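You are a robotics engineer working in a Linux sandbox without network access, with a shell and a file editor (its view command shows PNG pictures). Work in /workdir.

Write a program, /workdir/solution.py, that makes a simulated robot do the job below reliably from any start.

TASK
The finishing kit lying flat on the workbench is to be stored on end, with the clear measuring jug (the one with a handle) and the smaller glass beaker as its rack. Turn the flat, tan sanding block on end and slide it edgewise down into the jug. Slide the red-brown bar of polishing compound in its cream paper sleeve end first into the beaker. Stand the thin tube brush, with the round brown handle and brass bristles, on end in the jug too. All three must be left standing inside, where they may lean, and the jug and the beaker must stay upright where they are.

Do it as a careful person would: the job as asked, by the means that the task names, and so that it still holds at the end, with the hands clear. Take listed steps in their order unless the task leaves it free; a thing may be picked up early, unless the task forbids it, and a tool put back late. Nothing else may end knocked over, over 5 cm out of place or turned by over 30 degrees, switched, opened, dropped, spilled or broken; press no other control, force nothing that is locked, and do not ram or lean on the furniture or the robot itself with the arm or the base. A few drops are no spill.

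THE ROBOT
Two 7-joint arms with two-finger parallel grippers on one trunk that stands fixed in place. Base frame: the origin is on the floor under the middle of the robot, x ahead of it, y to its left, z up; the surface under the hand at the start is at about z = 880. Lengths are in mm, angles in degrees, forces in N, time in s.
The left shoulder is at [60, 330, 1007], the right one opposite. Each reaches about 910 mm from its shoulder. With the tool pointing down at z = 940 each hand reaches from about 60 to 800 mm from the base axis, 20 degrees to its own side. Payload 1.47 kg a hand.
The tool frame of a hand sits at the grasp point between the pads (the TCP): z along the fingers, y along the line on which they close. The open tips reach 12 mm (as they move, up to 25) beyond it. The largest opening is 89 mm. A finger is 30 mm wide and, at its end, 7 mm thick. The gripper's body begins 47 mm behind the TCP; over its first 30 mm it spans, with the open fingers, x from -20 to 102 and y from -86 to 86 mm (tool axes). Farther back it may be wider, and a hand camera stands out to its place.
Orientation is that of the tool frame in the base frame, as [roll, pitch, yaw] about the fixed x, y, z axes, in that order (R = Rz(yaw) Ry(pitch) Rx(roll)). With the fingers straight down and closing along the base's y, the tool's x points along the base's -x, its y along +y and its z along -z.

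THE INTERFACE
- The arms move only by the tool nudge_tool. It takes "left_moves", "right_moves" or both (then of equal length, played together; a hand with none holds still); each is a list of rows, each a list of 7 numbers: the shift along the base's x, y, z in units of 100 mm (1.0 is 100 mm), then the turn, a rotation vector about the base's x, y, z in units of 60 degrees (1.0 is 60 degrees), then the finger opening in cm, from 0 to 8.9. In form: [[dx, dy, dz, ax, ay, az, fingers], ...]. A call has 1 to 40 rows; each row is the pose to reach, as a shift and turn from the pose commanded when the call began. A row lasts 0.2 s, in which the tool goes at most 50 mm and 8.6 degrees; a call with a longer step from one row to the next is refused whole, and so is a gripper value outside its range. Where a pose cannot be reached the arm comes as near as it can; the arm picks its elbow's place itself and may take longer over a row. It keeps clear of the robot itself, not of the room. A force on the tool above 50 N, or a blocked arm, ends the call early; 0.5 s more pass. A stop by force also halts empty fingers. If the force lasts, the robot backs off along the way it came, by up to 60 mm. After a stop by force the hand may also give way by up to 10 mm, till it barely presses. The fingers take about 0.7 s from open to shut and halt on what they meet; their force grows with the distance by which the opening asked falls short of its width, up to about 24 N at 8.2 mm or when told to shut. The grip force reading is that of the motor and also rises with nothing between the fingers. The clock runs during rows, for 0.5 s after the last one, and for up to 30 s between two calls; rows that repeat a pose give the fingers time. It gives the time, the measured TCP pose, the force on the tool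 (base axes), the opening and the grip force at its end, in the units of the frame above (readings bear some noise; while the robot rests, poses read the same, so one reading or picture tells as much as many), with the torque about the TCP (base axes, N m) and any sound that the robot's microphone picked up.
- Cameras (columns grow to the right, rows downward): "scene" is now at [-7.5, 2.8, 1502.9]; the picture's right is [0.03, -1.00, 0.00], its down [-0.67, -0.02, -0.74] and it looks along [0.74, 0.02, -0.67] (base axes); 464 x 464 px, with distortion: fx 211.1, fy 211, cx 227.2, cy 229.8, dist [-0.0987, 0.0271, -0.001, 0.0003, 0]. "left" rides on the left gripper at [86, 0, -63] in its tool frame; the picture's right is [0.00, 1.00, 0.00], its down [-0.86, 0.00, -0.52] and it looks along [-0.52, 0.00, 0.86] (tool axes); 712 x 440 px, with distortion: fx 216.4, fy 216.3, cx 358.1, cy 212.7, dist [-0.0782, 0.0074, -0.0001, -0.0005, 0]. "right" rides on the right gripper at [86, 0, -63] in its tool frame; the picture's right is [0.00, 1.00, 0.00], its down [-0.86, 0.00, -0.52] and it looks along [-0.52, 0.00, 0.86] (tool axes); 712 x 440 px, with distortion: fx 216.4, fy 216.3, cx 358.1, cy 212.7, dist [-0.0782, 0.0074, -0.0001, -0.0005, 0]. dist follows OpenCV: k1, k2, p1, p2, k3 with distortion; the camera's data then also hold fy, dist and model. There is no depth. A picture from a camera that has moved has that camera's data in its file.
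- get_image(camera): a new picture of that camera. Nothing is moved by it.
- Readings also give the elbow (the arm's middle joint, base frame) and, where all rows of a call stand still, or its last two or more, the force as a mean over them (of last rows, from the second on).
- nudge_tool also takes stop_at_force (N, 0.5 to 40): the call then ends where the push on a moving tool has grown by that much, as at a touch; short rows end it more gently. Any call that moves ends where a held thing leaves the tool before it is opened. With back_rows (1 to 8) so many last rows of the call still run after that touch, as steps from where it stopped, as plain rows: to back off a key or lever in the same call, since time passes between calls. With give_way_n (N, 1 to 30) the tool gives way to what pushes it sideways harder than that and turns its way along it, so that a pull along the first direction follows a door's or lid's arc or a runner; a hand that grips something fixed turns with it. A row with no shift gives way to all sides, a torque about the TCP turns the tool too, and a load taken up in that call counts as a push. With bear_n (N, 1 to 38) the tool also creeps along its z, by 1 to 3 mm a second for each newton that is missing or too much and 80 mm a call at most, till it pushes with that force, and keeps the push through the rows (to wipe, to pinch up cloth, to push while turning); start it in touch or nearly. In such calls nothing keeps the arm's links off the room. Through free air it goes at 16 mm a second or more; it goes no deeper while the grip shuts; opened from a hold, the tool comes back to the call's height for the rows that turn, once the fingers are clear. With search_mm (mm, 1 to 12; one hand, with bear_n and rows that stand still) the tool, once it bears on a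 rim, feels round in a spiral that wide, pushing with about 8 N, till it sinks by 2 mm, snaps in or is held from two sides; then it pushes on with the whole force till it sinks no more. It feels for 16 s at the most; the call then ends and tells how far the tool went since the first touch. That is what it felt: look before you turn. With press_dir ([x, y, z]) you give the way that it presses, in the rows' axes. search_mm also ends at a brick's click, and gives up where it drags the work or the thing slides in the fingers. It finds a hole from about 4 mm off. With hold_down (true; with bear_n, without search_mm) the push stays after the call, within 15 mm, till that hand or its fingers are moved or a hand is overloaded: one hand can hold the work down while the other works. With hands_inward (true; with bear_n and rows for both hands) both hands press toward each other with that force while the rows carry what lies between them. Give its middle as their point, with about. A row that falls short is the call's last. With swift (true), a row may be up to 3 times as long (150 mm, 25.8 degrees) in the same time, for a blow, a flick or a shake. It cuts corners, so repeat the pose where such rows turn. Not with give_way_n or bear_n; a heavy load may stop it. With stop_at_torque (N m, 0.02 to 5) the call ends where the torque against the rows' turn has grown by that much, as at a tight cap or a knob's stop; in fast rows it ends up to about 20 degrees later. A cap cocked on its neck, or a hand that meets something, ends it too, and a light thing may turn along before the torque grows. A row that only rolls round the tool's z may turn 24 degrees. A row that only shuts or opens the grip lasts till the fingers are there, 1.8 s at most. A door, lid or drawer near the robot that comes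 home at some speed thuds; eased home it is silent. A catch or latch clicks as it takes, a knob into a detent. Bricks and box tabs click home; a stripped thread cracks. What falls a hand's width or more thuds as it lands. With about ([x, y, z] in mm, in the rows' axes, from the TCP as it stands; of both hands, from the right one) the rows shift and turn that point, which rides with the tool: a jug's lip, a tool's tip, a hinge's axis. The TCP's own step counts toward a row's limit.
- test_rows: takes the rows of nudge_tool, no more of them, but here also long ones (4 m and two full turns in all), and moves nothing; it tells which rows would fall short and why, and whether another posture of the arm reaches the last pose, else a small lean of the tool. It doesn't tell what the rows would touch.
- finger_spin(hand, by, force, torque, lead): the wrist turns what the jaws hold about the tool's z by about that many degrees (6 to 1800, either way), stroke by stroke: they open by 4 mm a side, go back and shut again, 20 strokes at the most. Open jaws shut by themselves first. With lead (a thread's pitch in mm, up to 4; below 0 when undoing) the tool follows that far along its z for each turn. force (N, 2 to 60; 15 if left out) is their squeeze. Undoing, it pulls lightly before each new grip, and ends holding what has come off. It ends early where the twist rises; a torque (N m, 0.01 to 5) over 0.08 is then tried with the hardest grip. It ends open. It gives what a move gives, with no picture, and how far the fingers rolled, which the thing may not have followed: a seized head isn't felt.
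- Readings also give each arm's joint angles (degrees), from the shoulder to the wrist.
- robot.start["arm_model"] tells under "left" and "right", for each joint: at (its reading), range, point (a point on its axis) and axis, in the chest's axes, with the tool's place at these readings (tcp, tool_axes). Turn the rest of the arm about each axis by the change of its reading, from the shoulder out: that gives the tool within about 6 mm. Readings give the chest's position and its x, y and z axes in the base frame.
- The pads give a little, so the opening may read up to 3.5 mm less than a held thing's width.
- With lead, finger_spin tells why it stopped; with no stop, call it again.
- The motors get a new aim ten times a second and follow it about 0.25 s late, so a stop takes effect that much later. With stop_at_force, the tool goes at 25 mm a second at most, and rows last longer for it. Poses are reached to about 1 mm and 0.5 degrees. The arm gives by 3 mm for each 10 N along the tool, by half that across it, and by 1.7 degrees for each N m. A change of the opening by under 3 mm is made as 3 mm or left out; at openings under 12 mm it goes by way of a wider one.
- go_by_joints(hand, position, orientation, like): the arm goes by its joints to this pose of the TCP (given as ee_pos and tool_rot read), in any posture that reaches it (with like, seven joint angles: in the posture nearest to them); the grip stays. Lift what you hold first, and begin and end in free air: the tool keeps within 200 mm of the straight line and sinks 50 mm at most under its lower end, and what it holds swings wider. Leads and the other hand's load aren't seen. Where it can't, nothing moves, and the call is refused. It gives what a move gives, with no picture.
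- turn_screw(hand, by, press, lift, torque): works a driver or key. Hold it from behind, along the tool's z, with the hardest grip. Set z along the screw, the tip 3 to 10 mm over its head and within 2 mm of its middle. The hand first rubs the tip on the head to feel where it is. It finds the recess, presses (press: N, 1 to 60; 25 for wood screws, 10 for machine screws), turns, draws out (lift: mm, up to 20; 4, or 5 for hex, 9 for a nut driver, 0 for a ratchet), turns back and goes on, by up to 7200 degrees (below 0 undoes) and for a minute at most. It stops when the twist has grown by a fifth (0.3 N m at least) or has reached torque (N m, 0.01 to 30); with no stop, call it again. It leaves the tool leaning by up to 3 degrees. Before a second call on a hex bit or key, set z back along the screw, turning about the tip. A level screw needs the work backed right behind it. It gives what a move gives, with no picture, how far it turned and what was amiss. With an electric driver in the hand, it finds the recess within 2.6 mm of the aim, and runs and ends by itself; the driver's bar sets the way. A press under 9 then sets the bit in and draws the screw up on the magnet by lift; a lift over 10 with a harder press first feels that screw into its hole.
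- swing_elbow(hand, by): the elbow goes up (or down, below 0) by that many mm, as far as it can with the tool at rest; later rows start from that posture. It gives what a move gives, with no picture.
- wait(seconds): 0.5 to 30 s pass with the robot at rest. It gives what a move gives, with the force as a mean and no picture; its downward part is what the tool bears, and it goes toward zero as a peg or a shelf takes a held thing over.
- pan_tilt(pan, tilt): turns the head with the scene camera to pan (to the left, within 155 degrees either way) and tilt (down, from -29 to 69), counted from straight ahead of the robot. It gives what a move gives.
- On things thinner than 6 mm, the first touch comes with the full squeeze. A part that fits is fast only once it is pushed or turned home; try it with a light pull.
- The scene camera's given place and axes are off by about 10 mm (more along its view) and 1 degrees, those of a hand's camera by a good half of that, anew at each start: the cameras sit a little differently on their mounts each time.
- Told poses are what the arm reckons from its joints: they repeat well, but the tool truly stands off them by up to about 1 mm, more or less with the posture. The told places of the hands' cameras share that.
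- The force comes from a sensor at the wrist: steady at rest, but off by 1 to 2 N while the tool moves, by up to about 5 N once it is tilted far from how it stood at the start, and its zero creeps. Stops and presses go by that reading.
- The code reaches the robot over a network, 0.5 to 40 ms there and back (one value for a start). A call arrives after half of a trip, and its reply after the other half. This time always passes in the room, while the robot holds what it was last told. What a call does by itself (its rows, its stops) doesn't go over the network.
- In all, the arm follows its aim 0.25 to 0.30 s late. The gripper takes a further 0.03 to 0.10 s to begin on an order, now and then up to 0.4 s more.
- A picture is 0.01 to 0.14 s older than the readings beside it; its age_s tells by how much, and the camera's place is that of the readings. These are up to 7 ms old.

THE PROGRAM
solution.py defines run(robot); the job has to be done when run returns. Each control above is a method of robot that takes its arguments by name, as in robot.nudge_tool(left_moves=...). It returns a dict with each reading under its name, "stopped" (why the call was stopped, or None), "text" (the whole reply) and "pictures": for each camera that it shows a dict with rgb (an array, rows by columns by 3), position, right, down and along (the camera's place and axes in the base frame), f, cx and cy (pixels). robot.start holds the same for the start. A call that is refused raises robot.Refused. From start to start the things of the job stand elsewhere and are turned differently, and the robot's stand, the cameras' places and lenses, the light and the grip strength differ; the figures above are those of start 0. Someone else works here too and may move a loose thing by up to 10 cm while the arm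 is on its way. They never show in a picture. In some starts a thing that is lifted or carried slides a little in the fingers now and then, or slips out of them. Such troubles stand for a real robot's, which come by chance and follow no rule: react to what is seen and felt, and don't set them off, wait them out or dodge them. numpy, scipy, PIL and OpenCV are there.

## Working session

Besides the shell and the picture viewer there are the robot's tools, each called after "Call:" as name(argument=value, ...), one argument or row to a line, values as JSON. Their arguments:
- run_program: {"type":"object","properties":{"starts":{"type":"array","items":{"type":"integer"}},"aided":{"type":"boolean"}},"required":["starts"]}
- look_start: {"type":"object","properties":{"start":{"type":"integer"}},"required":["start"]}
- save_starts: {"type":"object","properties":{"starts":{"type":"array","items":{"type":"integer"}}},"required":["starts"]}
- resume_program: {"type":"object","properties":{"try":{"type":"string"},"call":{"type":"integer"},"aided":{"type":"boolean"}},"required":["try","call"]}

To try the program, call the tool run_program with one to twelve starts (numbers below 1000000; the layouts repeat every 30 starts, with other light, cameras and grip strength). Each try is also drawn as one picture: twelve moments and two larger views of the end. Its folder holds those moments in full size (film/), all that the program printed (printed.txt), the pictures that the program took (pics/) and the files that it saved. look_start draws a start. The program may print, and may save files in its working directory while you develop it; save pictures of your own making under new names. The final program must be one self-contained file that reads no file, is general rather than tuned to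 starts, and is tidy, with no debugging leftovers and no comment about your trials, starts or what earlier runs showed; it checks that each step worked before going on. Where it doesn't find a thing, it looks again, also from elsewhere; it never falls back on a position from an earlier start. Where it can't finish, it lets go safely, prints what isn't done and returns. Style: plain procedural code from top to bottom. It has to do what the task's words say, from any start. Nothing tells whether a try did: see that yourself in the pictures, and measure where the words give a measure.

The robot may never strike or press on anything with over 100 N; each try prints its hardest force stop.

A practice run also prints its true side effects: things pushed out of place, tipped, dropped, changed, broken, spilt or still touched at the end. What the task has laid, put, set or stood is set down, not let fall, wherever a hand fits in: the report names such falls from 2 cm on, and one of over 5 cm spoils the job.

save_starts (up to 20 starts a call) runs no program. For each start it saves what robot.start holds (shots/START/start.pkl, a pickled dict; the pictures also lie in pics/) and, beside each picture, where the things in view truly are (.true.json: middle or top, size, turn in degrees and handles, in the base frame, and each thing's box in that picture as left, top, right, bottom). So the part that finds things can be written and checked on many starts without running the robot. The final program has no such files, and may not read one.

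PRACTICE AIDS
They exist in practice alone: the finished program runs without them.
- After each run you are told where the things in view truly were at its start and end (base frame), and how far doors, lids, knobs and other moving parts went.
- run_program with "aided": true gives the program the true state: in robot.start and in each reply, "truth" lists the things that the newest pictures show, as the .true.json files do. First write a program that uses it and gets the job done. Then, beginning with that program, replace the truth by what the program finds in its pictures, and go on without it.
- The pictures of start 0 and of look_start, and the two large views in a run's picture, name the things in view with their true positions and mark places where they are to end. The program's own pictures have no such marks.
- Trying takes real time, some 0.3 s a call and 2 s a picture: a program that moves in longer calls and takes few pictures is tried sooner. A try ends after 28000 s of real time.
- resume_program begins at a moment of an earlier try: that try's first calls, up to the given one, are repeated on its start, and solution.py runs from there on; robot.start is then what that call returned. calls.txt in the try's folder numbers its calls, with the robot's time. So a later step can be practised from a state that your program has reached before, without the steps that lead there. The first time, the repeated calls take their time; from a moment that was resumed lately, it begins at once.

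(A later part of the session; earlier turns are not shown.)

Call:
run_program(
  starts=[47],
  aided=true,
)

```text
start 47: the program ran to its end; ended at 168 s after 82 calls; force stops 0; side effects: none; picture: runs/008_start47/film.png
truly, at the start (base frame, mm): sanding block middle [580.0, -292.0, 895.0], turned 150.0 degrees; jug top [740.0, -150.0, 884.0], turned -90.0 degrees; bar of polishing compound middle [654.0, 208.0, 893.0], turned -94.0 degrees; beaker top [740.0, 200.0, 884.0], turned -90.0 degrees; brass tube brush middle [585.0, 69.0, 887.0], turned 154.0 degrees; bristles of the tube brush middle [525.0, 96.0, 889.0], slid to -0.0 (shut 0.0, open 3.0); bristles of the tube brush middle [527.0, 100.0, 889.0], slid to -0.0 (shut 0.0, open 3.0); bristles of the tube brush middle [525.0, 96.0, 885.0], slid to -0.0 (shut 0.0, open 3.0); lab beaker middle [740.0, 202.0, 927.0], turned -90.0 degrees; measuring jug middle [740.0, -165.0, 952.0], turned -90.0 degrees
truly, at the end (base frame, mm): sanding block middle [580.0, -292.0, 895.0], turned 150.0 degrees; jug top [740.0, -150.0, 884.0], turned -90.0 degrees; bar of polishing compound middle [654.0, 208.0, 893.0], turned -94.0 degrees; beaker top [740.0, 200.0, 884.0], turned -90.0 degrees; brass tube brush middle [585.0, 69.0, 887.0], turned 154.0 degrees; bristles of the tube brush middle [527.0, 100.0, 889.0], slid to -0.0 (shut 0.0, open 3.0); bristles of the tube brush middle [525.0, 96.0, 889.0], slid to -0.0 (shut 0.0, open 3.0); bristles of the tube brush middle [525.0, 96.0, 885.0], slid to -0.0 (shut 0.0, open 3.0); clamp ram middle [840.0, -380.0, 1050.0], slid to 0.0 (shut 0.0, open 32.0); lab beaker middle [740.0, 202.0, 927.0], turned -90.0 degrees; measuring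 jug middle [740.0, -165.0, 952.0], turned -90.0 degrees; clamp lever middle [860.0, -358.0, 1090.0], turned to 0.0 degrees (shut 0.0, open 90.0); steel parts tray middle [640.0, -630.0, 891.0], turned -86.0 degrees; hand pump middle [830.0, -480.0, 1003.0], slid to -0.0 (shut 0.0, open 40.0)
truly, parts that move: bristles of the tube brush slides from 0 (shut) to 3 (open) mm: -0 at the start, -0 to -0 on the way, -0 at the end; clamp ram slides from 0 (shut) to 32 (open) mm: 0 at the start, 0 to 0 on the way, 0 at the end; hand pump slides from 0 (shut) to 40 (open) mm: -0 at the start, -0 to -0 on the way, -0 at the end; sealing pad slides from 0 (shut) to 13 (open) mm: -0 at the start, -0 to -0 on the way, -0 at the end; parts scale tare button slides from 0 (shut) to 2 (open) mm: -0 at the start, -0 to -0 on the way, -0 at the end; cleaner timer turns from 0 (shut) to 270 (open) degrees: 0 at the start, 0 to 0 on the way, 0 at the end; clamp lever turns from 0 (shut) to 90 (open) degrees: 0 at the start, 0 to 0 on the way, 0 at the end
```

```bash
cd /workdir/runs; cat 008_start47/log.txt | sed 's/array//g; s/  */ /g; s/\. / /g' | cut -c1-190
```

```text
goal [ 41 5 -3 134 -9 -46 6.] [ 517 -74 1148.]
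 gbj 3 [('d', 2), ('d', 1), ('d', 98)] [ 104 58 -101 126 -32 -67 80.]
 gbj 8 [('d', 0), ('d', 0), ('d', 2), ('d', 3), ('d', 4), ('d', 2), ('d', 1), ('d', 5)] [ 36 5 2 134 -9 -46 5.]
 rows plan [ 19 -17 2 131 -12 10 23.] sim [ 15 -17 5 131 -9 10 21.] real [ 14 -17 7 131 -9 10 22.] 1.5 4.6
 rows plan [ 41 5 -3 134 -9 -46 6.] sim [ 31 5 7 134 -8 -46 5.] real [ 37 5 1 134 -9 -46 6.] 0.4 4.5
goal [ 45 38 0 66 0 -20 0.] [ 633 -243 1299.]
 REFUSED go_by_joints it found no way there; nothing moved left [ 45 38 0 66 0 -20 0.] [([28., 12., 4., 87., -5., 9., 14.]), ([ -5., -39., 7., 128., -15., 67., 40.])]
 gbj 3 [('d', 1), ('d', 1), ('r', 28)] [28 12 4 87 -5 9 14.]
 gbj 8 [('d', 0), ('d', 1), ('d', 3), ('d', 7), ('d', 1), ('d', 0), ('d', 4), ('d', 7)] [ 46 38 -4 66 -5 -20 7.]
 rows plan [20 -1 4 97 -7 23 20.] sim [12 -1 12 97 -7 23 20.] real [11 -0 13 96 -8 24 20.] 2.1 4.7
 rows plan [ 45 38 0 66 0 -20 0.] sim [ 50 39 -14 65 -14 -20 23.] real [ 48 38 -10 65 -12 -20 18.] 2.1 5.4
goal [ -34 5 3 113 80 103 -126.] [ 544 326 1155.]
 gbj 3 [('d', 0), ('d', 1), ('d', 8)] [ -26 5 -5 113 80 104 -126.]
 gbj 8 [('d', 0), ('d', 0), ('d', 0), ('d', 1), ('d', 1), ('d', 5), ('d', 7), ('d', 9)] [ -25 5 -6 113 81 104 -126.]
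 rows plan [-20 -17 6 120 33 85 -43.] sim [ 16 -19 -25 121 24 80 -36.] real [ 15 -19 -24 121 24 80 -36.] 0.6 4.6
 rows plan [ -34 5 3 113 80 103 -126.] sim [ 14 7 -48 113 84 108 -127.] real [ 13 7 -46 113 83 107 -127.] 1.2 4.5
goal [27 10 13 82 91 19 80.] [ 604 -117 1346.]
 gbj 3 [('d', 1), ('d', 0), ('d', 3)] [24 10 17 82 90 18 80.]
 gbj 8 [('d', 0), ('d', 1), ('d', 1), ('d', 1), ('d', 0), ('d', 0), ('d', 2), ('d', 4)] [23 10 17 82 90 18 80.]
 rows plan [ 11 -15 10 105 38 43 60.] sim [ 13 -15 9 105 38 42 60.] real [ 12 -14 9 105 38 42 60.] 1.6 4.5
 rows plan [27 10 13 82 91 19 80.] sim [23 10 17 82 90 18 80.] real [23 10 18 82 90 18 80.] 1.7 4.6
goal [ 21 -3 2 124 -104 73 129.] [ 621 317 1162.]
 gbj 3 [('d', 0), ('d', 0), ('d', 8)] [ 12 -3 11 124 -104 72 129.]
 gbj 8 [('d', 0), ('d', 0), ('d', 1), ('d', 0), ('d', 0), ('d', 3), ('d', 6), ('d', 8)] [ 12 -3 11 124 -104 73 129.]
 rows plan [ 8 -21 5 126 -59 70 84.] sim [-24 -25 30 127 -49 60 78.] real [-24 -26 29 128 -48 59 78.] 1.5 4.6
 rows plan [ 21 -3 2 124 -104 73 129.] sim [ -33 -5 55 124 -102 69 130.] real [ -32 -5 53 124 -102 69 130.] 1.1 4.5
```

```bash
cd /workdir/dev; ls; wc -l p*.py; cat mk.sh lg.sh t_dev.py util.py; cat p0_head.py p1_geom.py
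```

```text
__pycache__
built.py
common.py
data.py
dumps.py
lg.sh
mk.sh
mkmaps.py
mont.py
p0_head.py
p1_geom.py
p2_cam.py
p3_find.py
p4_plan.py
p5_move.py
p6_job.py
rob.py
t_collect.py
t_dev.py
t_exp.py
thover.py
tinside.py
tplan.py
util.py
v
   60 p0_head.py
   96 p1_geom.py
  147 p2_cam.py
  272 p3_find.py
  331 p4_plan.py
  203 p5_move.py
  195 p6_job.py
 1304 total
#!/bin/bash
# mk.sh dev|final
cd /workdir/dev
if [ "$1" = final ]; then cat p[0-9]_*.py | grep -v '# DEV$' > ../solution.py; else cat p[0-9]_*.py t_dev.py > ../solution.py; fi
python -m pyflakes ../solution.py 2>/dev/null; python -c "import ast;ast.parse(open('/workdir/solution.py').read())"; wc -l ../solution.py
#!/bin/bash
# short log of a batch: lg.sh 007
for d in /workdir/runs/$1_start*; do echo "== $(basename $d)"; grep -E "STOPPED|REFUSED|SHORT|NO ROUTE|NO PLAN|POSTURE|PUT BACK|missing|Done|Not |s (block|bar|brush) " $d/log.txt | cut -c1-${2:-150}; done


def dev_tag(cell, tag, name, move):
    cell["tag"] = dict(tag=tag, name=name, move=move, poses=dict(cell["poses"]))


def dev_keep(cell, hand, reply, tools):
    import pickle
    cell["count"] = cell.get("count", 0) + 1
    entry = dict(hand=hand, pic=reply["pictures"][hand], tools=tools, truth=reply.get("truth"), time=cell["reading"]["time_s"],
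                 reading={k: v for k, v in cell["reading"].items() if k not in ("pictures", "truth", "text")},
                 **{k: cell.get(k) for k in ("errors", "mats", "bench", "front")}, **cell.get("tag", dict(tag="survey")))
    pickle.dump(entry, open("v%03d.pkl" % cell["count"], "wb"))


def dev_plan(cell, name, move):
    lean = lambda T: round(np.degrees(np.arccos(-T[2, 2])) * np.sign(T[2, 0] + 1e-9))
    tools = [move[key] @ np.linalg.inv(move["grip"]) for key in ("pose", "goal")]
    print("%.0fs" % cell["reading"]["time_s"], name, move["hand"], "store" if move["stores"] else "stage", round(move["cost"], 1),
          lean(tools[0]), lean(tools[1]), move["pose"][:2, 3].round(), move["goal"][:2, 3].round(), np.linalg.inv(move["grip"])[:3, 3].round())


def dev_print(*a):
    with open("log.txt", "a") as f:
        f.write(" ".join(str(x) for x in a) + "\n")


print = dev_print


def dev_refused(cell, control, arguments):
    import sys
    print("   REFUSED", control, sys.exc_info()[1], arguments.get("hand"), np.round(arguments.get("like", 0)), [joints_now(cell, h).round() for h in HANDS])
import re
def sub(f,a,b):
    s=open(f).read(); assert s.count(a)==1,(f,a,s.count(a)); open(f,'w').write(s.replace(a,b))
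def func(f,name,new):
    s=open(f).read(); m=re.search(r'^def %s\(.*?(?=^\n\n|\Z)'%name,s,re.S|re.M); assert m,name
    open(f,'w').write(s[:m.start()]+new.lstrip('\n')+s[m.end():])
"""Store the finishing kit on end: block and brush in the jug, polishing bar in the beaker.

Lengths are in mm and angles in degrees. A pose is a 4 x 4 matrix in the base frame; most
functions take whole stacks of them. A kit thing's x axis runs along it to the end that goes
down, its y axis across its width and its z axis through its thickness.
"""
import itertools
import warnings

import cv2
import numpy as np
from scipy import ndimage
from scipy.optimize import least_squares
from scipy.sparse.csgraph import dijkstra
from scipy.spatial.distance import cdist
from scipy.spatial.transform import Rotation

HANDS = ("left", "right")
UP = np.array([0.0, 0.0, 1.0])
WIDE_OPEN = 89.0
ELBOW_NEARLY_STRAIGHT = 33.0
NOMINAL_BENCH = 880.0
WORK_AREA = (330.0, 950.0, -620.0, 620.0)
HAND_CAMERA = np.array([86.0, 0.0, -63.0])
ON_END = np.array([[0.0, 0.0, 1.0], [0.0, 1.0, 0.0], [-1.0, 0.0, 0.0]])
JOINT_WEIGHTS = np.array([1.0, 1.0, 0.8, 0.8, 0.6, 0.6, 0.3])
LEAST_JOINT_ROOM = 6.0
LEAST_GAP, TRAVEL_GAP, ROOMY = 2.5, 14.0, 25.0
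GRIP_DEPTHS = (21, 25, 32, 45, 70)
BENCH_RISE, HOVER_GAP = 70.0, 12.0
PICK_SPARE, RELEASE_SPARE = 30.0, 8.0
MOST_TRIES = 6
TOUCH_FORCE, LEEWAY = 4.0, 8.0
THING_SCORE, VESSEL_SCORE, INSIDE_SCORE, HELD_SCORE = 0.40, 0.29, 0.25, 0.36
MAP_AREA, MAP_STEP, MAP_TOP = (250.0, 1000.0, -720.0, 720.0), 6.0, 270.0
# The left hand's places for looking over the bench (x, y, z, heading, lean); the right hand mirrors them.
SURVEY = [(450, 250, 1190, -90, 0), (520, 190, 1170, -75, 31), (430, 140, 1170, 0, 31), (620, 140, 1170, 0, 31),
          (620, 340, 1170, 0, 31), (430, 360, 1170, 35, 31)]
ELSEWHERE = [(450, 480, 1180, 20, 31), (610, 450, 1190, 10, 31), (660, 240, 1190, 0, 40), (530, 130, 1150, 0, 20),
             SURVEY[-1]]

# Parts are boxes (low corner, high corner, tone); a tone is lightness, redness and yellowness against the mat.
KIT = {
    "block": dict(title="sanding block", size=(110, 62, 30), rack="jug", round=False,
                  parts=[((-55, -31, -12), (55, 31, 15), (0.55, 0.06, 0.15)),
                         ((-55, -31, -15), (55, 31, -12), (-0.10, 0.35, 0.20))]),
    "bar": dict(title="bar of polishing compound", size=(120, 36, 26), rack="beaker", round=False,
                parts=[((-60, -18, -13), (-24, 18, 13), (0.05, 0.28, 0.02)),
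                       ((-24, -18, -13), (60, 18, 13), (0.48, 0.05, 0.07))]),
    "brush": dict(title="tube brush", size=(177, 14, 14), rack="jug", round=True,
                  parts=[((-88.5, -7, -7), (-13, 7, 7), (0.05, 0.25, 0.17)),
                         ((44, -5, -5), (88.5, 5, 5), (-0.50, 0.25, 0.35))]),
}
# A vessel's x axis points away from its spout, which on the jug is toward the handle.
VESSELS = {
    "jug": dict(height=145.0, rim=58.5, base=49.0, floor=4.0, spout=12.5,
                knobs=[((58, -13, 20), (102, 13, 132)), ((58, -20, 125), (72, 20, 145))]),
    "beaker": dict(height=95.0, rim=34.3, base=33.5, floor=4.0, spout=4.0, knobs=[]),
}
TONE_WEIGHTS = np.array([1.0, 3.0, 1.5], np.float32)


# ---------------------------------------------------------------- poses and arms

def make_pose(turn=np.eye(3), place=(0, 0, 0)):
    turn, place = np.asarray(turn, float), np.asarray(place, float)
    pose = np.zeros(np.broadcast_shapes(turn.shape[:-2], place.shape[:-1]) + (4, 4))
    pose[..., :3, :3], pose[..., :3, 3], pose[..., 3, 3] = turn, place, 1
    return pose


def spin(axis, degrees):
    """Rotation matrices about one axis ('x', 'y', 'z') or about given unit vectors."""
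    axis = np.eye(3)["xyz".index(axis)] if isinstance(axis, str) else axis
    vectors = axis * np.radians(degrees)[..., None]
    return Rotation.from_rotvec(vectors.reshape(-1, 3)).as_matrix().reshape(vectors.shape[:-1] + (3, 3))


def shifted(pose, shift):
    return make_pose(pose[..., :3, :3], pose[..., :3, 3] + shift)


def carry_points(pose, points):
    return points @ np.swapaxes(pose[..., :3, :3], -1, -2) + pose[..., None, :3, 3]


def turn_between(start, end):
    turn = end[..., :3, :3] @ np.swapaxes(start[..., :3, :3], -1, -2)
    return Rotation.from_matrix(turn).as_rotvec(degrees=True)


def difference(one, other):
    """How far two poses are apart, a degree counting as a millimetre."""
    shift = one[..., :3, 3] - other[..., :3, 3]
    return np.linalg.norm(shift, axis=-1) + np.linalg.norm(turn_between(one, other), axis=-1)


def tool_pose(place, heading, lean):
    """Fingers down, the camera toward the heading, the tips swung that way by the lean."""
    return make_pose(spin("z", heading) @ spin("y", -np.asarray(lean)) @ spin("x", 180), place)


def read_arm(start, hand):
    model = start["arm_model"][hand]
    arm = {key: np.array(model[key], float) for key in ("at", "range", "point", "axis")}
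    arm["chest"] = make_pose(np.transpose(start["chest axes"]), start["chest position"])
    arm["tool"] = make_pose(np.transpose(model["tool_axes"]), model["tcp"])
    arm["shoulder"] = carry_points(arm["chest"], arm["point"])[0]
    return arm


def arm_chain(arm, joints):
    """Tool poses, joint places and joint axes for a stack of postures."""
    frame, places, axes = np.tile(arm["chest"], (len(joints), 1, 1)), [], []
    for j, (point, axis) in enumerate(zip(arm["point"], arm["axis"])):
        places.append(frame[:, :3, :3] @ point + frame[:, :3, 3])
        axes.append(frame[:, :3, :3] @ axis)
        turn = spin(axis, joints[:, j] - arm["at"][j])
        frame = frame @ make_pose(turn, point - turn @ point)
    return frame @ arm["tool"], np.stack(places, 1), np.stack(axes, 1)


def solve_joints(arm, targets, seeds=None):
    """Postures for a stack of tool poses, and the room each has to its limits (below 0: none).

    From seeds the joints move as little as they can, as the robot's own do on a straight way;
    without seeds the elbow is drawn upward.
    """
    if seeds is None:
        reach = targets[:, :3, 3] - arm["shoulder"]
        bearing = np.degrees(np.arctan2(reach[:, 1], reach[:, 0]))
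        joints = np.tile([0.0, -10, 0, 100, 0, 80, 0], (len(targets), 1))
        joints[:, 0] = bearing * np.sign(arm["axis"][0, 2])
        tools, _, axes = arm_chain(arm, joints)
        rest = Rotation.from_rotvec(turn_between(tools, targets), degrees=True).as_quat(canonical=True)
        joints[:, 6] = 2 * np.degrees(np.arctan2(np.sum(rest[:, :3] * axes[:, 6], 1), rest[:, 3]))
    else:
        joints = np.array(np.broadcast_to(seeds, (len(targets), 7)), float)
    lever = 250.0
    for pull in [0.5] * 14 * (seeds is None) + [0.0] * 7:
        tools, places, axes = arm_chain(arm, joints)
        miss = np.hstack([(targets[:, :3, 3] - tools[:, :3, 3]) / lever, np.radians(turn_between(tools, targets))])
        jac = np.concatenate([np.cross(axes, tools[:, None, :3, 3] - places) / lever, axes], 2).transpose(0, 2, 1)
        wish = -pull * np.radians(joints) * [0, 0, 1, 0, 0.5, 0, 0]
        left = miss[..., None] - jac @ wish[..., None]
        damped = jac @ jac.transpose(0, 2, 1) + 1e-3 * np.eye(6)
        step = np.degrees(wish + (jac.transpose(0, 2, 1) @ np.linalg.solve(damped, left))[..., 0])
        joints += step / np.maximum(1, np.abs(step).max(1, keepdims=True) / 20)
    room = np.minimum(joints - arm["range"][:, 0], arm["range"][:, 1] - joints).min(1)
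    room = np.minimum(room, joints[:, 3] - ELBOW_NEARLY_STRAIGHT)
    return joints, np.where(np.linalg.norm(miss, axis=1) < 0.004, room, -99.0)


def tip_reach(opening):
    """How far the fingertips stand beyond the grasp point; they swing on 55 mm links."""
    return np.sqrt(55.0 ** 2 - (opening / 2 - 9) ** 2) - 30
```

```bash
cd /workdir/dev; cat p2_cam.py p3_find.py
```

```text
# ---------------------------------------------------------------- cameras

def project(view, points):
    """Pixel places of base-frame points; those far outside the lens's field land off the picture."""
    local = (points - view["pose"][:3, 3]) @ view["pose"][:3, :3]
    x, y = (local[..., i] / np.maximum(local[..., 2], 1e-3) for i in (0, 1))
    k1, k2, p1, p2, k3 = view["dist"]
    r2 = np.minimum(x * x + y * y, 9.0)
    gain = 1 + r2 * (k1 + r2 * (k2 + r2 * k3))
    column = view["f"] * (x * gain + 2 * p1 * x * y + p2 * (r2 + 2 * x * x)) + view["cx"]
    row = view["fy"] * (y * gain + p1 * (r2 + 2 * y * y) + 2 * p2 * x * y) + view["cy"]
    return np.clip(np.stack([column, row], -1), -9999, 9999).astype(np.float32)


def pixel_rays(view, pixels):
    """Viewing directions in the camera's frame."""
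    lens = np.array([[view["f"], 0, view["cx"]], [0, view["fy"], view["cy"]], [0, 0, 1]])
    flat = cv2.undistortPointsIter(np.reshape(pixels, (-1, 1, 2)).astype(float), lens, np.asarray(view["dist"], float),
                                   None, None, (cv2.TERM_CRITERIA_COUNT, 20, 0))[:, 0]
    return np.c_[flat, np.ones(len(flat))].reshape(np.shape(pixels)[:-1] + (3,))


def sample(image, pixels):
    """Interpolated values of an image, 0 outside it."""
    flat = pixels.reshape(-1, 2)
    padded = np.pad(flat, ((0, -len(flat) % 1024), (0, 0))).reshape(-1, 1024, 2)
    values = cv2.remap(image, padded, None, cv2.INTER_LINEAR)
    return values.reshape((-1,) + image.shape[2:])[:len(flat)].reshape(pixels.shape[:-1] + image.shape[2:])


def hand_boxes(opening):
    """The gripper as boxes (low corner, high corner) in the tool frame."""
    tip, side = tip_reach(opening), opening / 2
    boxes = [((-30, -53, -150), (30, 53, -47))]
    for low, high in (((-15, side, tip - 50), (15, side + 13, tip)), ((-13, 15, -95), (13, side + 40, tip - 48))):
        boxes += [(low, high), ((low[0], -high[1], low[2]), (high[0], -low[1], high[2]))]
    return np.array(boxes, float)


def open_sight(view, tools):
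    """Mask of the pixels that no gripper covers; tools holds (pose, opening) pairs."""
    height, width = view["rgb"].shape[:2]
    rays = pixel_rays(view, np.dstack(np.meshgrid(np.arange(1.5, width, 4), np.arange(1.5, height, 4))))
    covered = np.zeros(rays.shape[:2], bool)
    for tool, opening in tools:
        camera = np.linalg.inv(tool) @ view["pose"]
        ways = rays @ camera[:3, :3].T + 1e-9
        for box in hand_boxes(opening) + [[-view["doubt"]], [view["doubt"]]]:
            hits = (box[:, None, None] - camera[:3, 3]) / ways
            covered |= np.maximum(hits.min(0).max(-1), 0) < hits.max(0).min(-1)
    sight = cv2.resize((~covered).astype(np.float32), (width, height))
    return cv2.erode(sight, np.ones((5, 5)), borderValue=0)


def mount_view(view, error):
    """Put the camera where it truly sits: error holds its shift and its turn, in its own axes."""
    view["pose"] = view["told"] @ make_pose(Rotation.from_rotvec(error[3:], degrees=True).as_matrix(), error[:3])


def make_view(picture, hand, tools, error):
    view = {key: picture[key] for key in ("f", "fy", "cx", "cy", "dist")}
    axes = Rotation.from_matrix(np.transpose([picture[key] for key in ("right", "down", "along")])).as_matrix()
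    view.update(hand=hand, told=make_pose(axes, picture["position"]), rgb=picture["rgb"].astype(np.float32),
                doubt=9.0 if error is None else 3.0)
    mount_view(view, np.zeros(6) if error is None else error)
    view["sight"] = open_sight(view, tools)
    return view


def level_grid(area, step, height):
    """Points of a level plane; area is (x low, x high, y low, y high), the first index runs along x."""
    x, y = np.meshgrid(np.arange(area[0], area[1], step), np.arange(area[2], area[3], step), indexing="ij")
    return np.dstack([x, y, np.full(x.shape, height)]).astype(float)


def mat_colour(views):
    """The middle colour of the bench top as one camera sees it."""
    points = level_grid((480, 800, -400, 450), 8, NOMINAL_BENCH)
    seen = []
    for view in views:
        pixels = project(view, points)
        seen.append(sample(view["rgb"], pixels)[sample(view["sight"], pixels) > 0.9])
    return np.median(np.concatenate(seen), 0)


def add_colours(view, mat):
    """Lightness, redness and yellowness against the mat, and the mask of the bare mat."""
    red, green, blue = cv2.split(np.log((view["rgb"] + 12) / (mat + 12)).astype(np.float32))
    view["tones"] = np.dstack([(red + 2 * green + blue) / 4, red - green, green - blue])
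    light, redness, yellowness = cv2.split(cv2.GaussianBlur(view["tones"], (0, 0), 1.0))
    rough = cv2.morphologyEx(light, cv2.MORPH_GRADIENT, np.ones((3, 3)))
    view["bare"] = ((light > -0.85) & (light < 0.42) & (redness < 0.075) & (redness > -0.2)
                    & (yellowness < 0.22) & (rough < 0.16) & (view["sight"] > 0.9)).astype(np.float32)


def mat_matches(views, bench, search):
    """Pixel pairs that show the same patch of the mat in two views."""
    step, half = 2.0, 17
    points = level_grid(WORK_AREA, step, bench)
    layers = []
    for view in views:
        pixels = project(view, points)
        bare = (sample(cv2.erode(view["bare"], np.ones((3, 3))), pixels) > 0.9).astype(np.float32)
        light = sample(view["tones"], pixels)[..., 0] * bare
        fine, broad = (cv2.GaussianBlur(light, (0, 0), s) / (cv2.GaussianBlur(bare, (0, 0), s) + 1e-3) for s in (1.2, 5))
        layers.append((np.clip(fine - broad, -0.06, 0.06) * bare, cv2.blur(bare, (2 * half + 1,) * 2) > 0.85))
    span, found = half + search, []
    for a, b in itertools.combinations(range(len(views)), 2):
        for i, j in itertools.product(range(span, points.shape[0] - span, 24), range(span, points.shape[1] - span, 24)):
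            if not (layers[a][1][i, j] and layers[b][1][i, j]):
                continue
            fit = cv2.matchTemplate(layers[b][0][i - span:i + span + 1, j - span:j + span + 1],
                                    layers[a][0][i - half:i + half + 1, j - half:j + half + 1], cv2.TM_CCOEFF_NORMED)
            u, v = np.unravel_index(fit.argmax(), fit.shape)
            if fit[u, v] > 0.55 and 0 < u < 2 * search and 0 < v < 2 * search:
                peak = [k + (c[2] - c[0]) / (2 * (2 * c[1] - c[0] - c[2]) + 1e-9)
                        for k, c in ((u, fit[u - 1:u + 2, v]), (v, fit[u, v - 1:v + 2]))]
                found.append([a, b, *points[i, j], *(points[i, j] + np.r_[(np.array(peak) - search) * step, 0])])
    found = np.reshape(found, (-1, 8))
    index, places = found[:, :2].astype(int), found[:, 2:].reshape(-1, 2, 3)
    poses = np.array([view["pose"] for view in views])[index]
    return index, np.einsum("nki,nkij->nkj", places - poses[..., :3, 3], poses[..., :3, :3])


def calibrate(views):
    """Find both hand cameras' mounting errors and the bench's height so that the mat lines up in all views."""
    guess, spread = np.zeros(13), np.array([4, 4, 4, 0.6, 0.6, 0.6] * 2 + [3.0])

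    def mounted(values):
        for view in views:
            mount_view(view, values[:12].reshape(2, 6)[HANDS.index(view["hand"])])
        return np.array([view["pose"] for view in views])

    def mismatch(values):
        poses = mounted(values)[index]
        ways = np.einsum("nkij,nkj->nki", poses[..., :3, :3], rays)
        hits = poses[..., :2, 3] + ways[..., :2] * (NOMINAL_BENCH + values[12] - poses[..., 2:3, 3]) / ways[..., 2:]
        return np.r_[(hits[:, 0] - hits[:, 1]).ravel(), values / spread]

    for search in (12, 3):
        index, rays = mat_matches(views, NOMINAL_BENCH + guess[12], search)
        guess = least_squares(mismatch, guess, loss="cauchy", f_scale=search / 4, x_scale=spread).x
        mounted(guess)
    print("calibration", len(index), np.median(np.abs(mismatch(guess))).round(2), guess.round(1))  # DEV
    return dict(zip(HANDS, guess[:12].reshape(2, 6))), NOMINAL_BENCH + guess[12]


# ---------------------------------------------------------------- finding things

def line_directions(image):
    """The doubled angle of the local line direction as a vector, of length 1 on a clear line."""
    dx, dy = (cv2.Sobel(cv2.GaussianBlur(image, (0, 0), 0.7), cv2.CV_32F, *order) / 8 for order in ((0, 1), (1, 0)))
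    xx, yy, xy = (cv2.GaussianBlur(product, (0, 0), 1.3) for product in (dx * dx, dy * dy, dx * dy))
    return np.dstack([xx - yy, 2 * xy]) / (xx + yy + 1e-4)[..., None]


def best_peaks(score, count, apart):
    peaks = np.argwhere(score == ndimage.maximum_filter(score, apart))
    return peaks[np.argsort(-score[tuple(peaks.T)])[:count]]


def best_around(score, i, j):
    return float(score[max(i - 2, 0):i + 3, max(j - 2, 0):j + 3].max(initial=0))


def outline(name, pose, view):
    """Points and directions along the lines of a thing that a view should show, in the thing's frame."""
    if name in VESSELS:
        vessel, around = VESSELS[name], np.radians(np.arange(0, 361, 5))
        radius = vessel["rim"] + vessel["spout"] * np.maximum(0, 1 - np.abs(around - np.pi) / 0.7) ** 1.6
        ring = np.c_[radius * np.cos(around), radius * np.sin(around), np.full(len(around), vessel["height"])]
        return (ring[1:] + ring[:-1]) / 2, np.diff(ring, axis=0)
    eye, lines = (np.linalg.inv(pose) @ view["pose"])[:3, 3], []
    if KIT[name]["round"]:
        across = np.array([0, -eye[2], eye[1]]) / np.hypot(eye[1], eye[2])
        for low, high, _ in KIT[name]["parts"]:
            corners = [np.array([x, 0, 0]) + across * high[1] * side
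                       for x, side in ((low[0], 1), (high[0], 1), (high[0], -1), (low[0], -1))]
            lines += list(zip(corners, corners[1:] + corners[:1]))
    else:
        half = np.array(KIT[name]["size"]) / 2
        for axis, signs in itertools.product(range(3), itertools.product((-1, 1), repeat=2)):
            middle = np.insert(signs, axis, 0) * half
            if np.any(np.sign(middle) * eye > half):
                lines.append((middle - np.eye(3)[axis] * half, middle + np.eye(3)[axis] * half))
    points, ways = [], []
    for start, end in lines:
        count = max(5, int(np.linalg.norm(end - start) / 9))
        points += [start + (end - start) * share for share in (np.arange(count) + 1) / (count + 1)]
        ways += [(end - start) / np.linalg.norm(end - start)] * count
    return np.array(points), np.array(ways)


def outline_scores(name, poses, views, blur=1.0):
    """How well the pictures show a thing at each of some nearby poses (0 to 1), and in how many views' worth."""
    total, seen = np.zeros(len(poses)), 1e-6
    for view in views:
        points, ways = outline(name, poses[0], view)
        first = carry_points(poses[0], points)
        pixels = project(view, first)
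        shown = sample(view["sight"], pixels) > 0.9
        if shown.mean() < 0.2:
            continue
        along = (project(view, first + ways @ poses[0, :3, :3].T * 0.2) - pixels)[shown]
        along /= np.linalg.norm(along, axis=1, keepdims=True) + 1e-6
        normal = along[:, ::-1] * np.float32([1, -1])
        pixels = project(view, carry_points(poses, points[shown]))
        image = cv2.GaussianBlur(view["tones"], (0, 0), 0.7 * blur)
        if name in VESSELS:
            one, middle, other = (sample(image[..., 0], pixels + normal * side * (1.2 + blur)) for side in (-1, 0, 1))
            contrast = 4 * np.maximum(0, np.abs(middle - (one + other) / 2) - 0.25 * np.abs(one - other))
        else:
            changes = [sample(image, pixels + way * 1.3 * blur) - sample(image, pixels - way * 1.3 * blur)
                       for way in (normal, along)]
            crosswise, lengthwise = np.sqrt(np.square(changes) @ TONE_WEIGHTS ** 2)
            contrast = np.maximum(0, crosswise - 1.5 * lengthwise)
        total += np.sum(contrast / (contrast + 0.3), 1) / len(points)
        seen += shown.mean()
    return total / seen, seen


def fit_outline(name, pose, views, frame, span):
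    """Slide a thing in the x-y plane of a frame and turn it about that frame's z till it fits the pictures.

    span is the search's reach: mm along x, mm along y, degrees. Returns the pose and its score.
    """
    steps = np.array(sorted(itertools.product(np.linspace(-1, 1, 7), repeat=3), key=np.linalg.norm))
    for shrink, blur in ((1.0, 1.8), (0.4, 1.0), (0.15, 1.0)):
        moves = steps * span * shrink
        changes = frame @ make_pose(spin("z", moves[:, 2]), moves * [1, 1, 0]) @ np.linalg.inv(frame)
        scores, seen = outline_scores(name, changes @ pose, views, blur)
        best = np.argmax(scores - 0.002 * np.linalg.norm(steps, axis=1))
        pose, frame = changes[best] @ pose, changes[best] @ frame
    return pose, scores[best] * min(1.0, seen / 0.4)


def fit_on_bench(name, pose, views, span):
    return fit_outline(name, pose, views, make_pose(place=pose[:3, 3]), np.array(span, float))


def search_area(near, reach):
    if near is None:
        return WORK_AREA
    return near[0, 3] - reach, near[0, 3] + reach, near[1, 3] - reach, near[1, 3] + reach


def find_vessel(name, views, bench, known=None):
    """Look for the rim as a ring at its own height, where only a real rim lines up in all views.

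    A known earlier pose narrows the search and is tried too. Returns the best pose and its score.
    """
    vessel, step = VESSELS[name], 1.5
    points = level_grid(search_area(known, 200), step, bench + vessel["height"])
    field, seen = 0, 0
    for view in views:
        pixels = project(view, points)
        sight = cv2.erode(sample(view["sight"], pixels), np.ones((5, 5)))
        field, seen = field + line_directions(sample(view["tones"][..., 0], pixels)) * sight[..., None], seen + sight
    x, y = np.mgrid[-45:46, -45:46] * step
    ring, doubled = np.exp(-(np.hypot(x, y) - vessel["rim"]) ** 2 / 4), 2 * np.arctan2(y, x)
    ring /= ring.sum()
    score = sum(cv2.filter2D(field[..., k], -1, ring * wave(doubled)) for k, wave in enumerate((np.cos, np.sin)))
    score /= cv2.filter2D(seen, -1, ring) + 0.15 * len(views)
    fits = []
    for i, j in list(best_peaks(score, 3, 21)) + [np.array(score.shape) // 2] * (known is not None):
        poses = make_pose(spin("z", np.arange(0, 360, 15)), points[i, j] - UP * vessel["height"])
        start = max(poses, key=lambda pose: outline_scores(name, pose[None], views)[0][0])
        pose, fit = fit_on_bench(name, start, views, (4, 4, 12))
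        fits.append((pose, np.sqrt(fit * best_around(score, i, j))))
    print("    ", name, [round(float(f[1]), 2) for f in fits])  # DEV
    return max(fits, key=lambda fit: fit[1])


def resting_turns(name):
    """The ways in which a thing can rest on the bench, lying flat first."""
    if KIT[name]["round"]:
        return [np.eye(3)]
    return [np.eye(3), spin("x", 90), spin("x", 180), ON_END]


def top_height(name, turn):
    return np.abs(turn[2]) @ KIT[name]["size"]


def top_look(name, turn, step):
    """The tones of a resting thing seen from straight above, and the mask of it with some mat around it."""
    flat = level_grid((-100, 101, -100, 101), step, 0)
    tones, heights = np.zeros(flat.shape, np.float32), np.full(flat.shape[:2], -np.inf)
    for low, high, tone in KIT[name]["parts"]:
        local = flat @ turn
        spread = np.abs(turn[2]) > 0.5
        inside = np.all(((local >= low) & (local <= high)) | spread, -1)
        top = max(turn[2] @ low, turn[2] @ high)
        tones[inside & (top > heights)] = tone
        heights[inside] = np.maximum(heights[inside], top)
    near = ndimage.distance_transform_edt(np.isinf(heights)) * step < 11
    return cv2.GaussianBlur(tones * TONE_WEIGHTS, (0, 0), 0.8), near.astype(np.float32)


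def top_picture(views, points):
    """A level plane's tones from all views: the more mat-like views win, so the things' sides drop out."""
    layers = []
    for view in views:
        pixels = project(view, points)
        tones = np.clip(sample(view["tones"], pixels), (-0.6, -0.03, -0.05), (0.6, 0.28, 0.35)) * TONE_WEIGHTS
        layers.append(np.where(sample(view["sight"], pixels)[..., None] > 0.9, tones, np.nan))
    strength = np.linalg.norm(layers, axis=-1, keepdims=True)
    rank = np.sum(~np.isnan(strength), 0, keepdims=True) // 4
    chosen = np.take_along_axis(np.argsort(strength, 0), rank, 0)
    return np.nan_to_num(np.take_along_axis(np.float32(layers), chosen, 0)[0])


def find_thing(name, views, bench, turn, known=None):
    """Look for a kit thing that rests in the given way, by its colours and then by its outline.

    A known earlier pose narrows the search and is tried too. Returns the best pose and its score.
    """
    step, headings = 2.5, np.arange(0, 360, 7.5)
    height = top_height(name, turn)
    points = level_grid(search_area(known, 220), step, bench + height * (0.5 if KIT[name]["round"] else 1))
    look, near = top_look(name, turn, step)
    telling = look[near > 0].std(0) / look[near > 0].std(0).max()
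    picture = top_picture(views, points) * telling
    planes = cv2.split(picture)
    power = np.sum(picture ** 2, -1)
    scores = []
    for heading in headings:
        look, near = top_look(name, spin("z", heading) @ turn, step)
        look = (look - look[near > 0].mean(0)) * near[..., None] * telling
        match = sum(cv2.filter2D(plane, -1, look[..., k]) for k, plane in enumerate(planes))
        means = sum(cv2.filter2D(plane, -1, near) ** 2 for plane in planes) / near.sum()
        scores.append(2 * match / (cv2.filter2D(power, -1, near) - means + np.sum(look ** 2)))
    scores, starts = np.array(scores), []
    for i, j in best_peaks(scores.max(0), 4, 15):
        k = scores[:, i, j].argmax()
        start = make_pose(spin("z", headings[k]) @ turn, (*points[i, j, :2], bench + height / 2))
        starts.append((start, best_around(scores[k], i, j)))
    if known is not None:
        starts = [start for start in starts if np.linalg.norm(start[0][:2, 3] - known[:2, 3]) > 12]
        starts.append((known, best_around(scores[0], *np.array(scores[0].shape) // 2)))
    fits = []
    for start, colours in starts:
        pose, fit = fit_on_bench(name, start, views, (6, 6, 6))
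        fits.append((pose, np.cbrt(colours * fit ** 2)))
    print("    ", name, [round(float(f[1]), 2) for f in fits])  # DEV
    return max(fits, key=lambda fit: fit[1])


def warmth(name, poses, views):
    """The share of a thing's upper end that shows warmer in colour than the mat, in each of some poses."""
    length = KIT[name]["size"][0]
    points = carry_points(poses, np.outer(np.linspace(4, 32, 6) - length / 2, (1, 0, 0)))
    warm = seen = 0
    for view in views:
        pixels = project(view, points)
        shown = sample(view["sight"], pixels) > 0.9
        warm = warm + np.sum(shown & (sample(view["tones"], pixels)[..., 1:].sum(-1) > 0.14), 1)
        seen = seen + np.sum(shown, 1)
    return warm / np.maximum(seen, 4)


def find_inside(name, vessel_pose, views):
    """Look for a thing that stands, upright or leaning, anywhere in its vessel."""
    vessel, half = VESSELS[KIT[name]["rack"]], np.array(KIT[name]["size"]) / 2
    step, ends = 5, []
    mouth = vessel["rim"] + vessel["spout"] * KIT[name]["round"]
    for radius, height in ((vessel["base"], vessel["floor"]), (mouth, min(vessel["height"], 2 * half[0]))):
        spots = level_grid((-60, 61, -60, 61), step, height).reshape(-1, 3)
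        spots = spots[np.hypot(spots[:, 0], spots[:, 1]) < radius - half[1]]
        ends.append(spots[np.argsort(np.hypot(spots[:, 0], spots[:, 1]))] + vessel_pose[:3, 3])
    feet = np.repeat(ends[0], len(ends[1]), 0)
    axes = np.tile(ends[1], (len(ends[0]), 1)) - feet
    axes /= np.linalg.norm(axes, axis=1, keepdims=True)
    leans, fits = Rotation.from_rotvec(np.cross(UP, axes)).as_matrix(), []
    for heading in [0] if KIT[name]["round"] else range(0, 180, 15):
        poses = make_pose(leans @ spin("z", heading) @ ON_END, feet + axes * half[0])
        warm = warmth(name, poses, views)
        poses = poses[(warm > 0.7) | (np.arange(len(poses)) == 0)]
        scores = outline_scores(name, poses, views, 1.8)[0]
        fits.append((poses[scores.argmax()], scores.max()))
    pose, fit = fit_on_bench(name, max(fits, key=lambda found: found[1])[0], views, (3, 3, 8))
    return pose, fit * warmth(name, pose[None], views)[0]


def fit_in_hand(name, grip, tool, views):
    """Correct a held thing's pose in the tool frame; it can only slide between the pads or swing about their line."""
    frame, span = tool @ make_pose(spin("x", 90), UP * 8), np.array([9.0, 9.0, 9.0])
    pose, score = fit_outline(name, tool @ grip, views, frame, span)
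    if score < HELD_SCORE or difference(pose, tool @ grip) > 10:
        for swing, sag in itertools.product((-54, -36, -18, 0, 18, 36, 54), (0, 15)):
            start = shifted(frame @ make_pose(spin("z", swing)) @ np.linalg.inv(frame) @ tool @ grip, -UP * sag)
            other, other_score = fit_outline(name, start, views, frame, span)
            if other_score > score + 0.03:
                pose, score = other, other_score
    return np.linalg.inv(tool) @ pose, score


def map_bench(views, bench):
    """The bench's front edge, and how high things may stand over each cell of it.

    A place is clear from the lowest height on at which bare mat is seen through it.
    """
    ground = level_grid(MAP_AREA, MAP_STEP, bench)
    heights, closed = np.zeros(ground.shape[:2]), np.ones(ground.shape[:2], bool)
    bare = [cv2.morphologyEx(view["bare"], cv2.MORPH_OPEN, np.ones((3, 3))) for view in views]
    front = None
    for height in np.arange(0, MAP_TOP, MAP_STEP):
        votes = seen = 0
        for view, mask in zip(views, bare):
            pixels = project(view, ground + UP * height)
            votes, seen = votes + sample(mask, pixels), seen + sample(view["sight"], pixels)
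        closed &= votes < np.clip(0.3 * seen, 0.9, 2.5)
        heights[closed] = height + MAP_STEP
        if front is None:
            front = ground[np.argmax(np.mean(~closed, 1) > 0.4), 0, 0]
    heights[ground[..., 0] < front + 2 * MAP_STEP] = 0
    return front, heights
```

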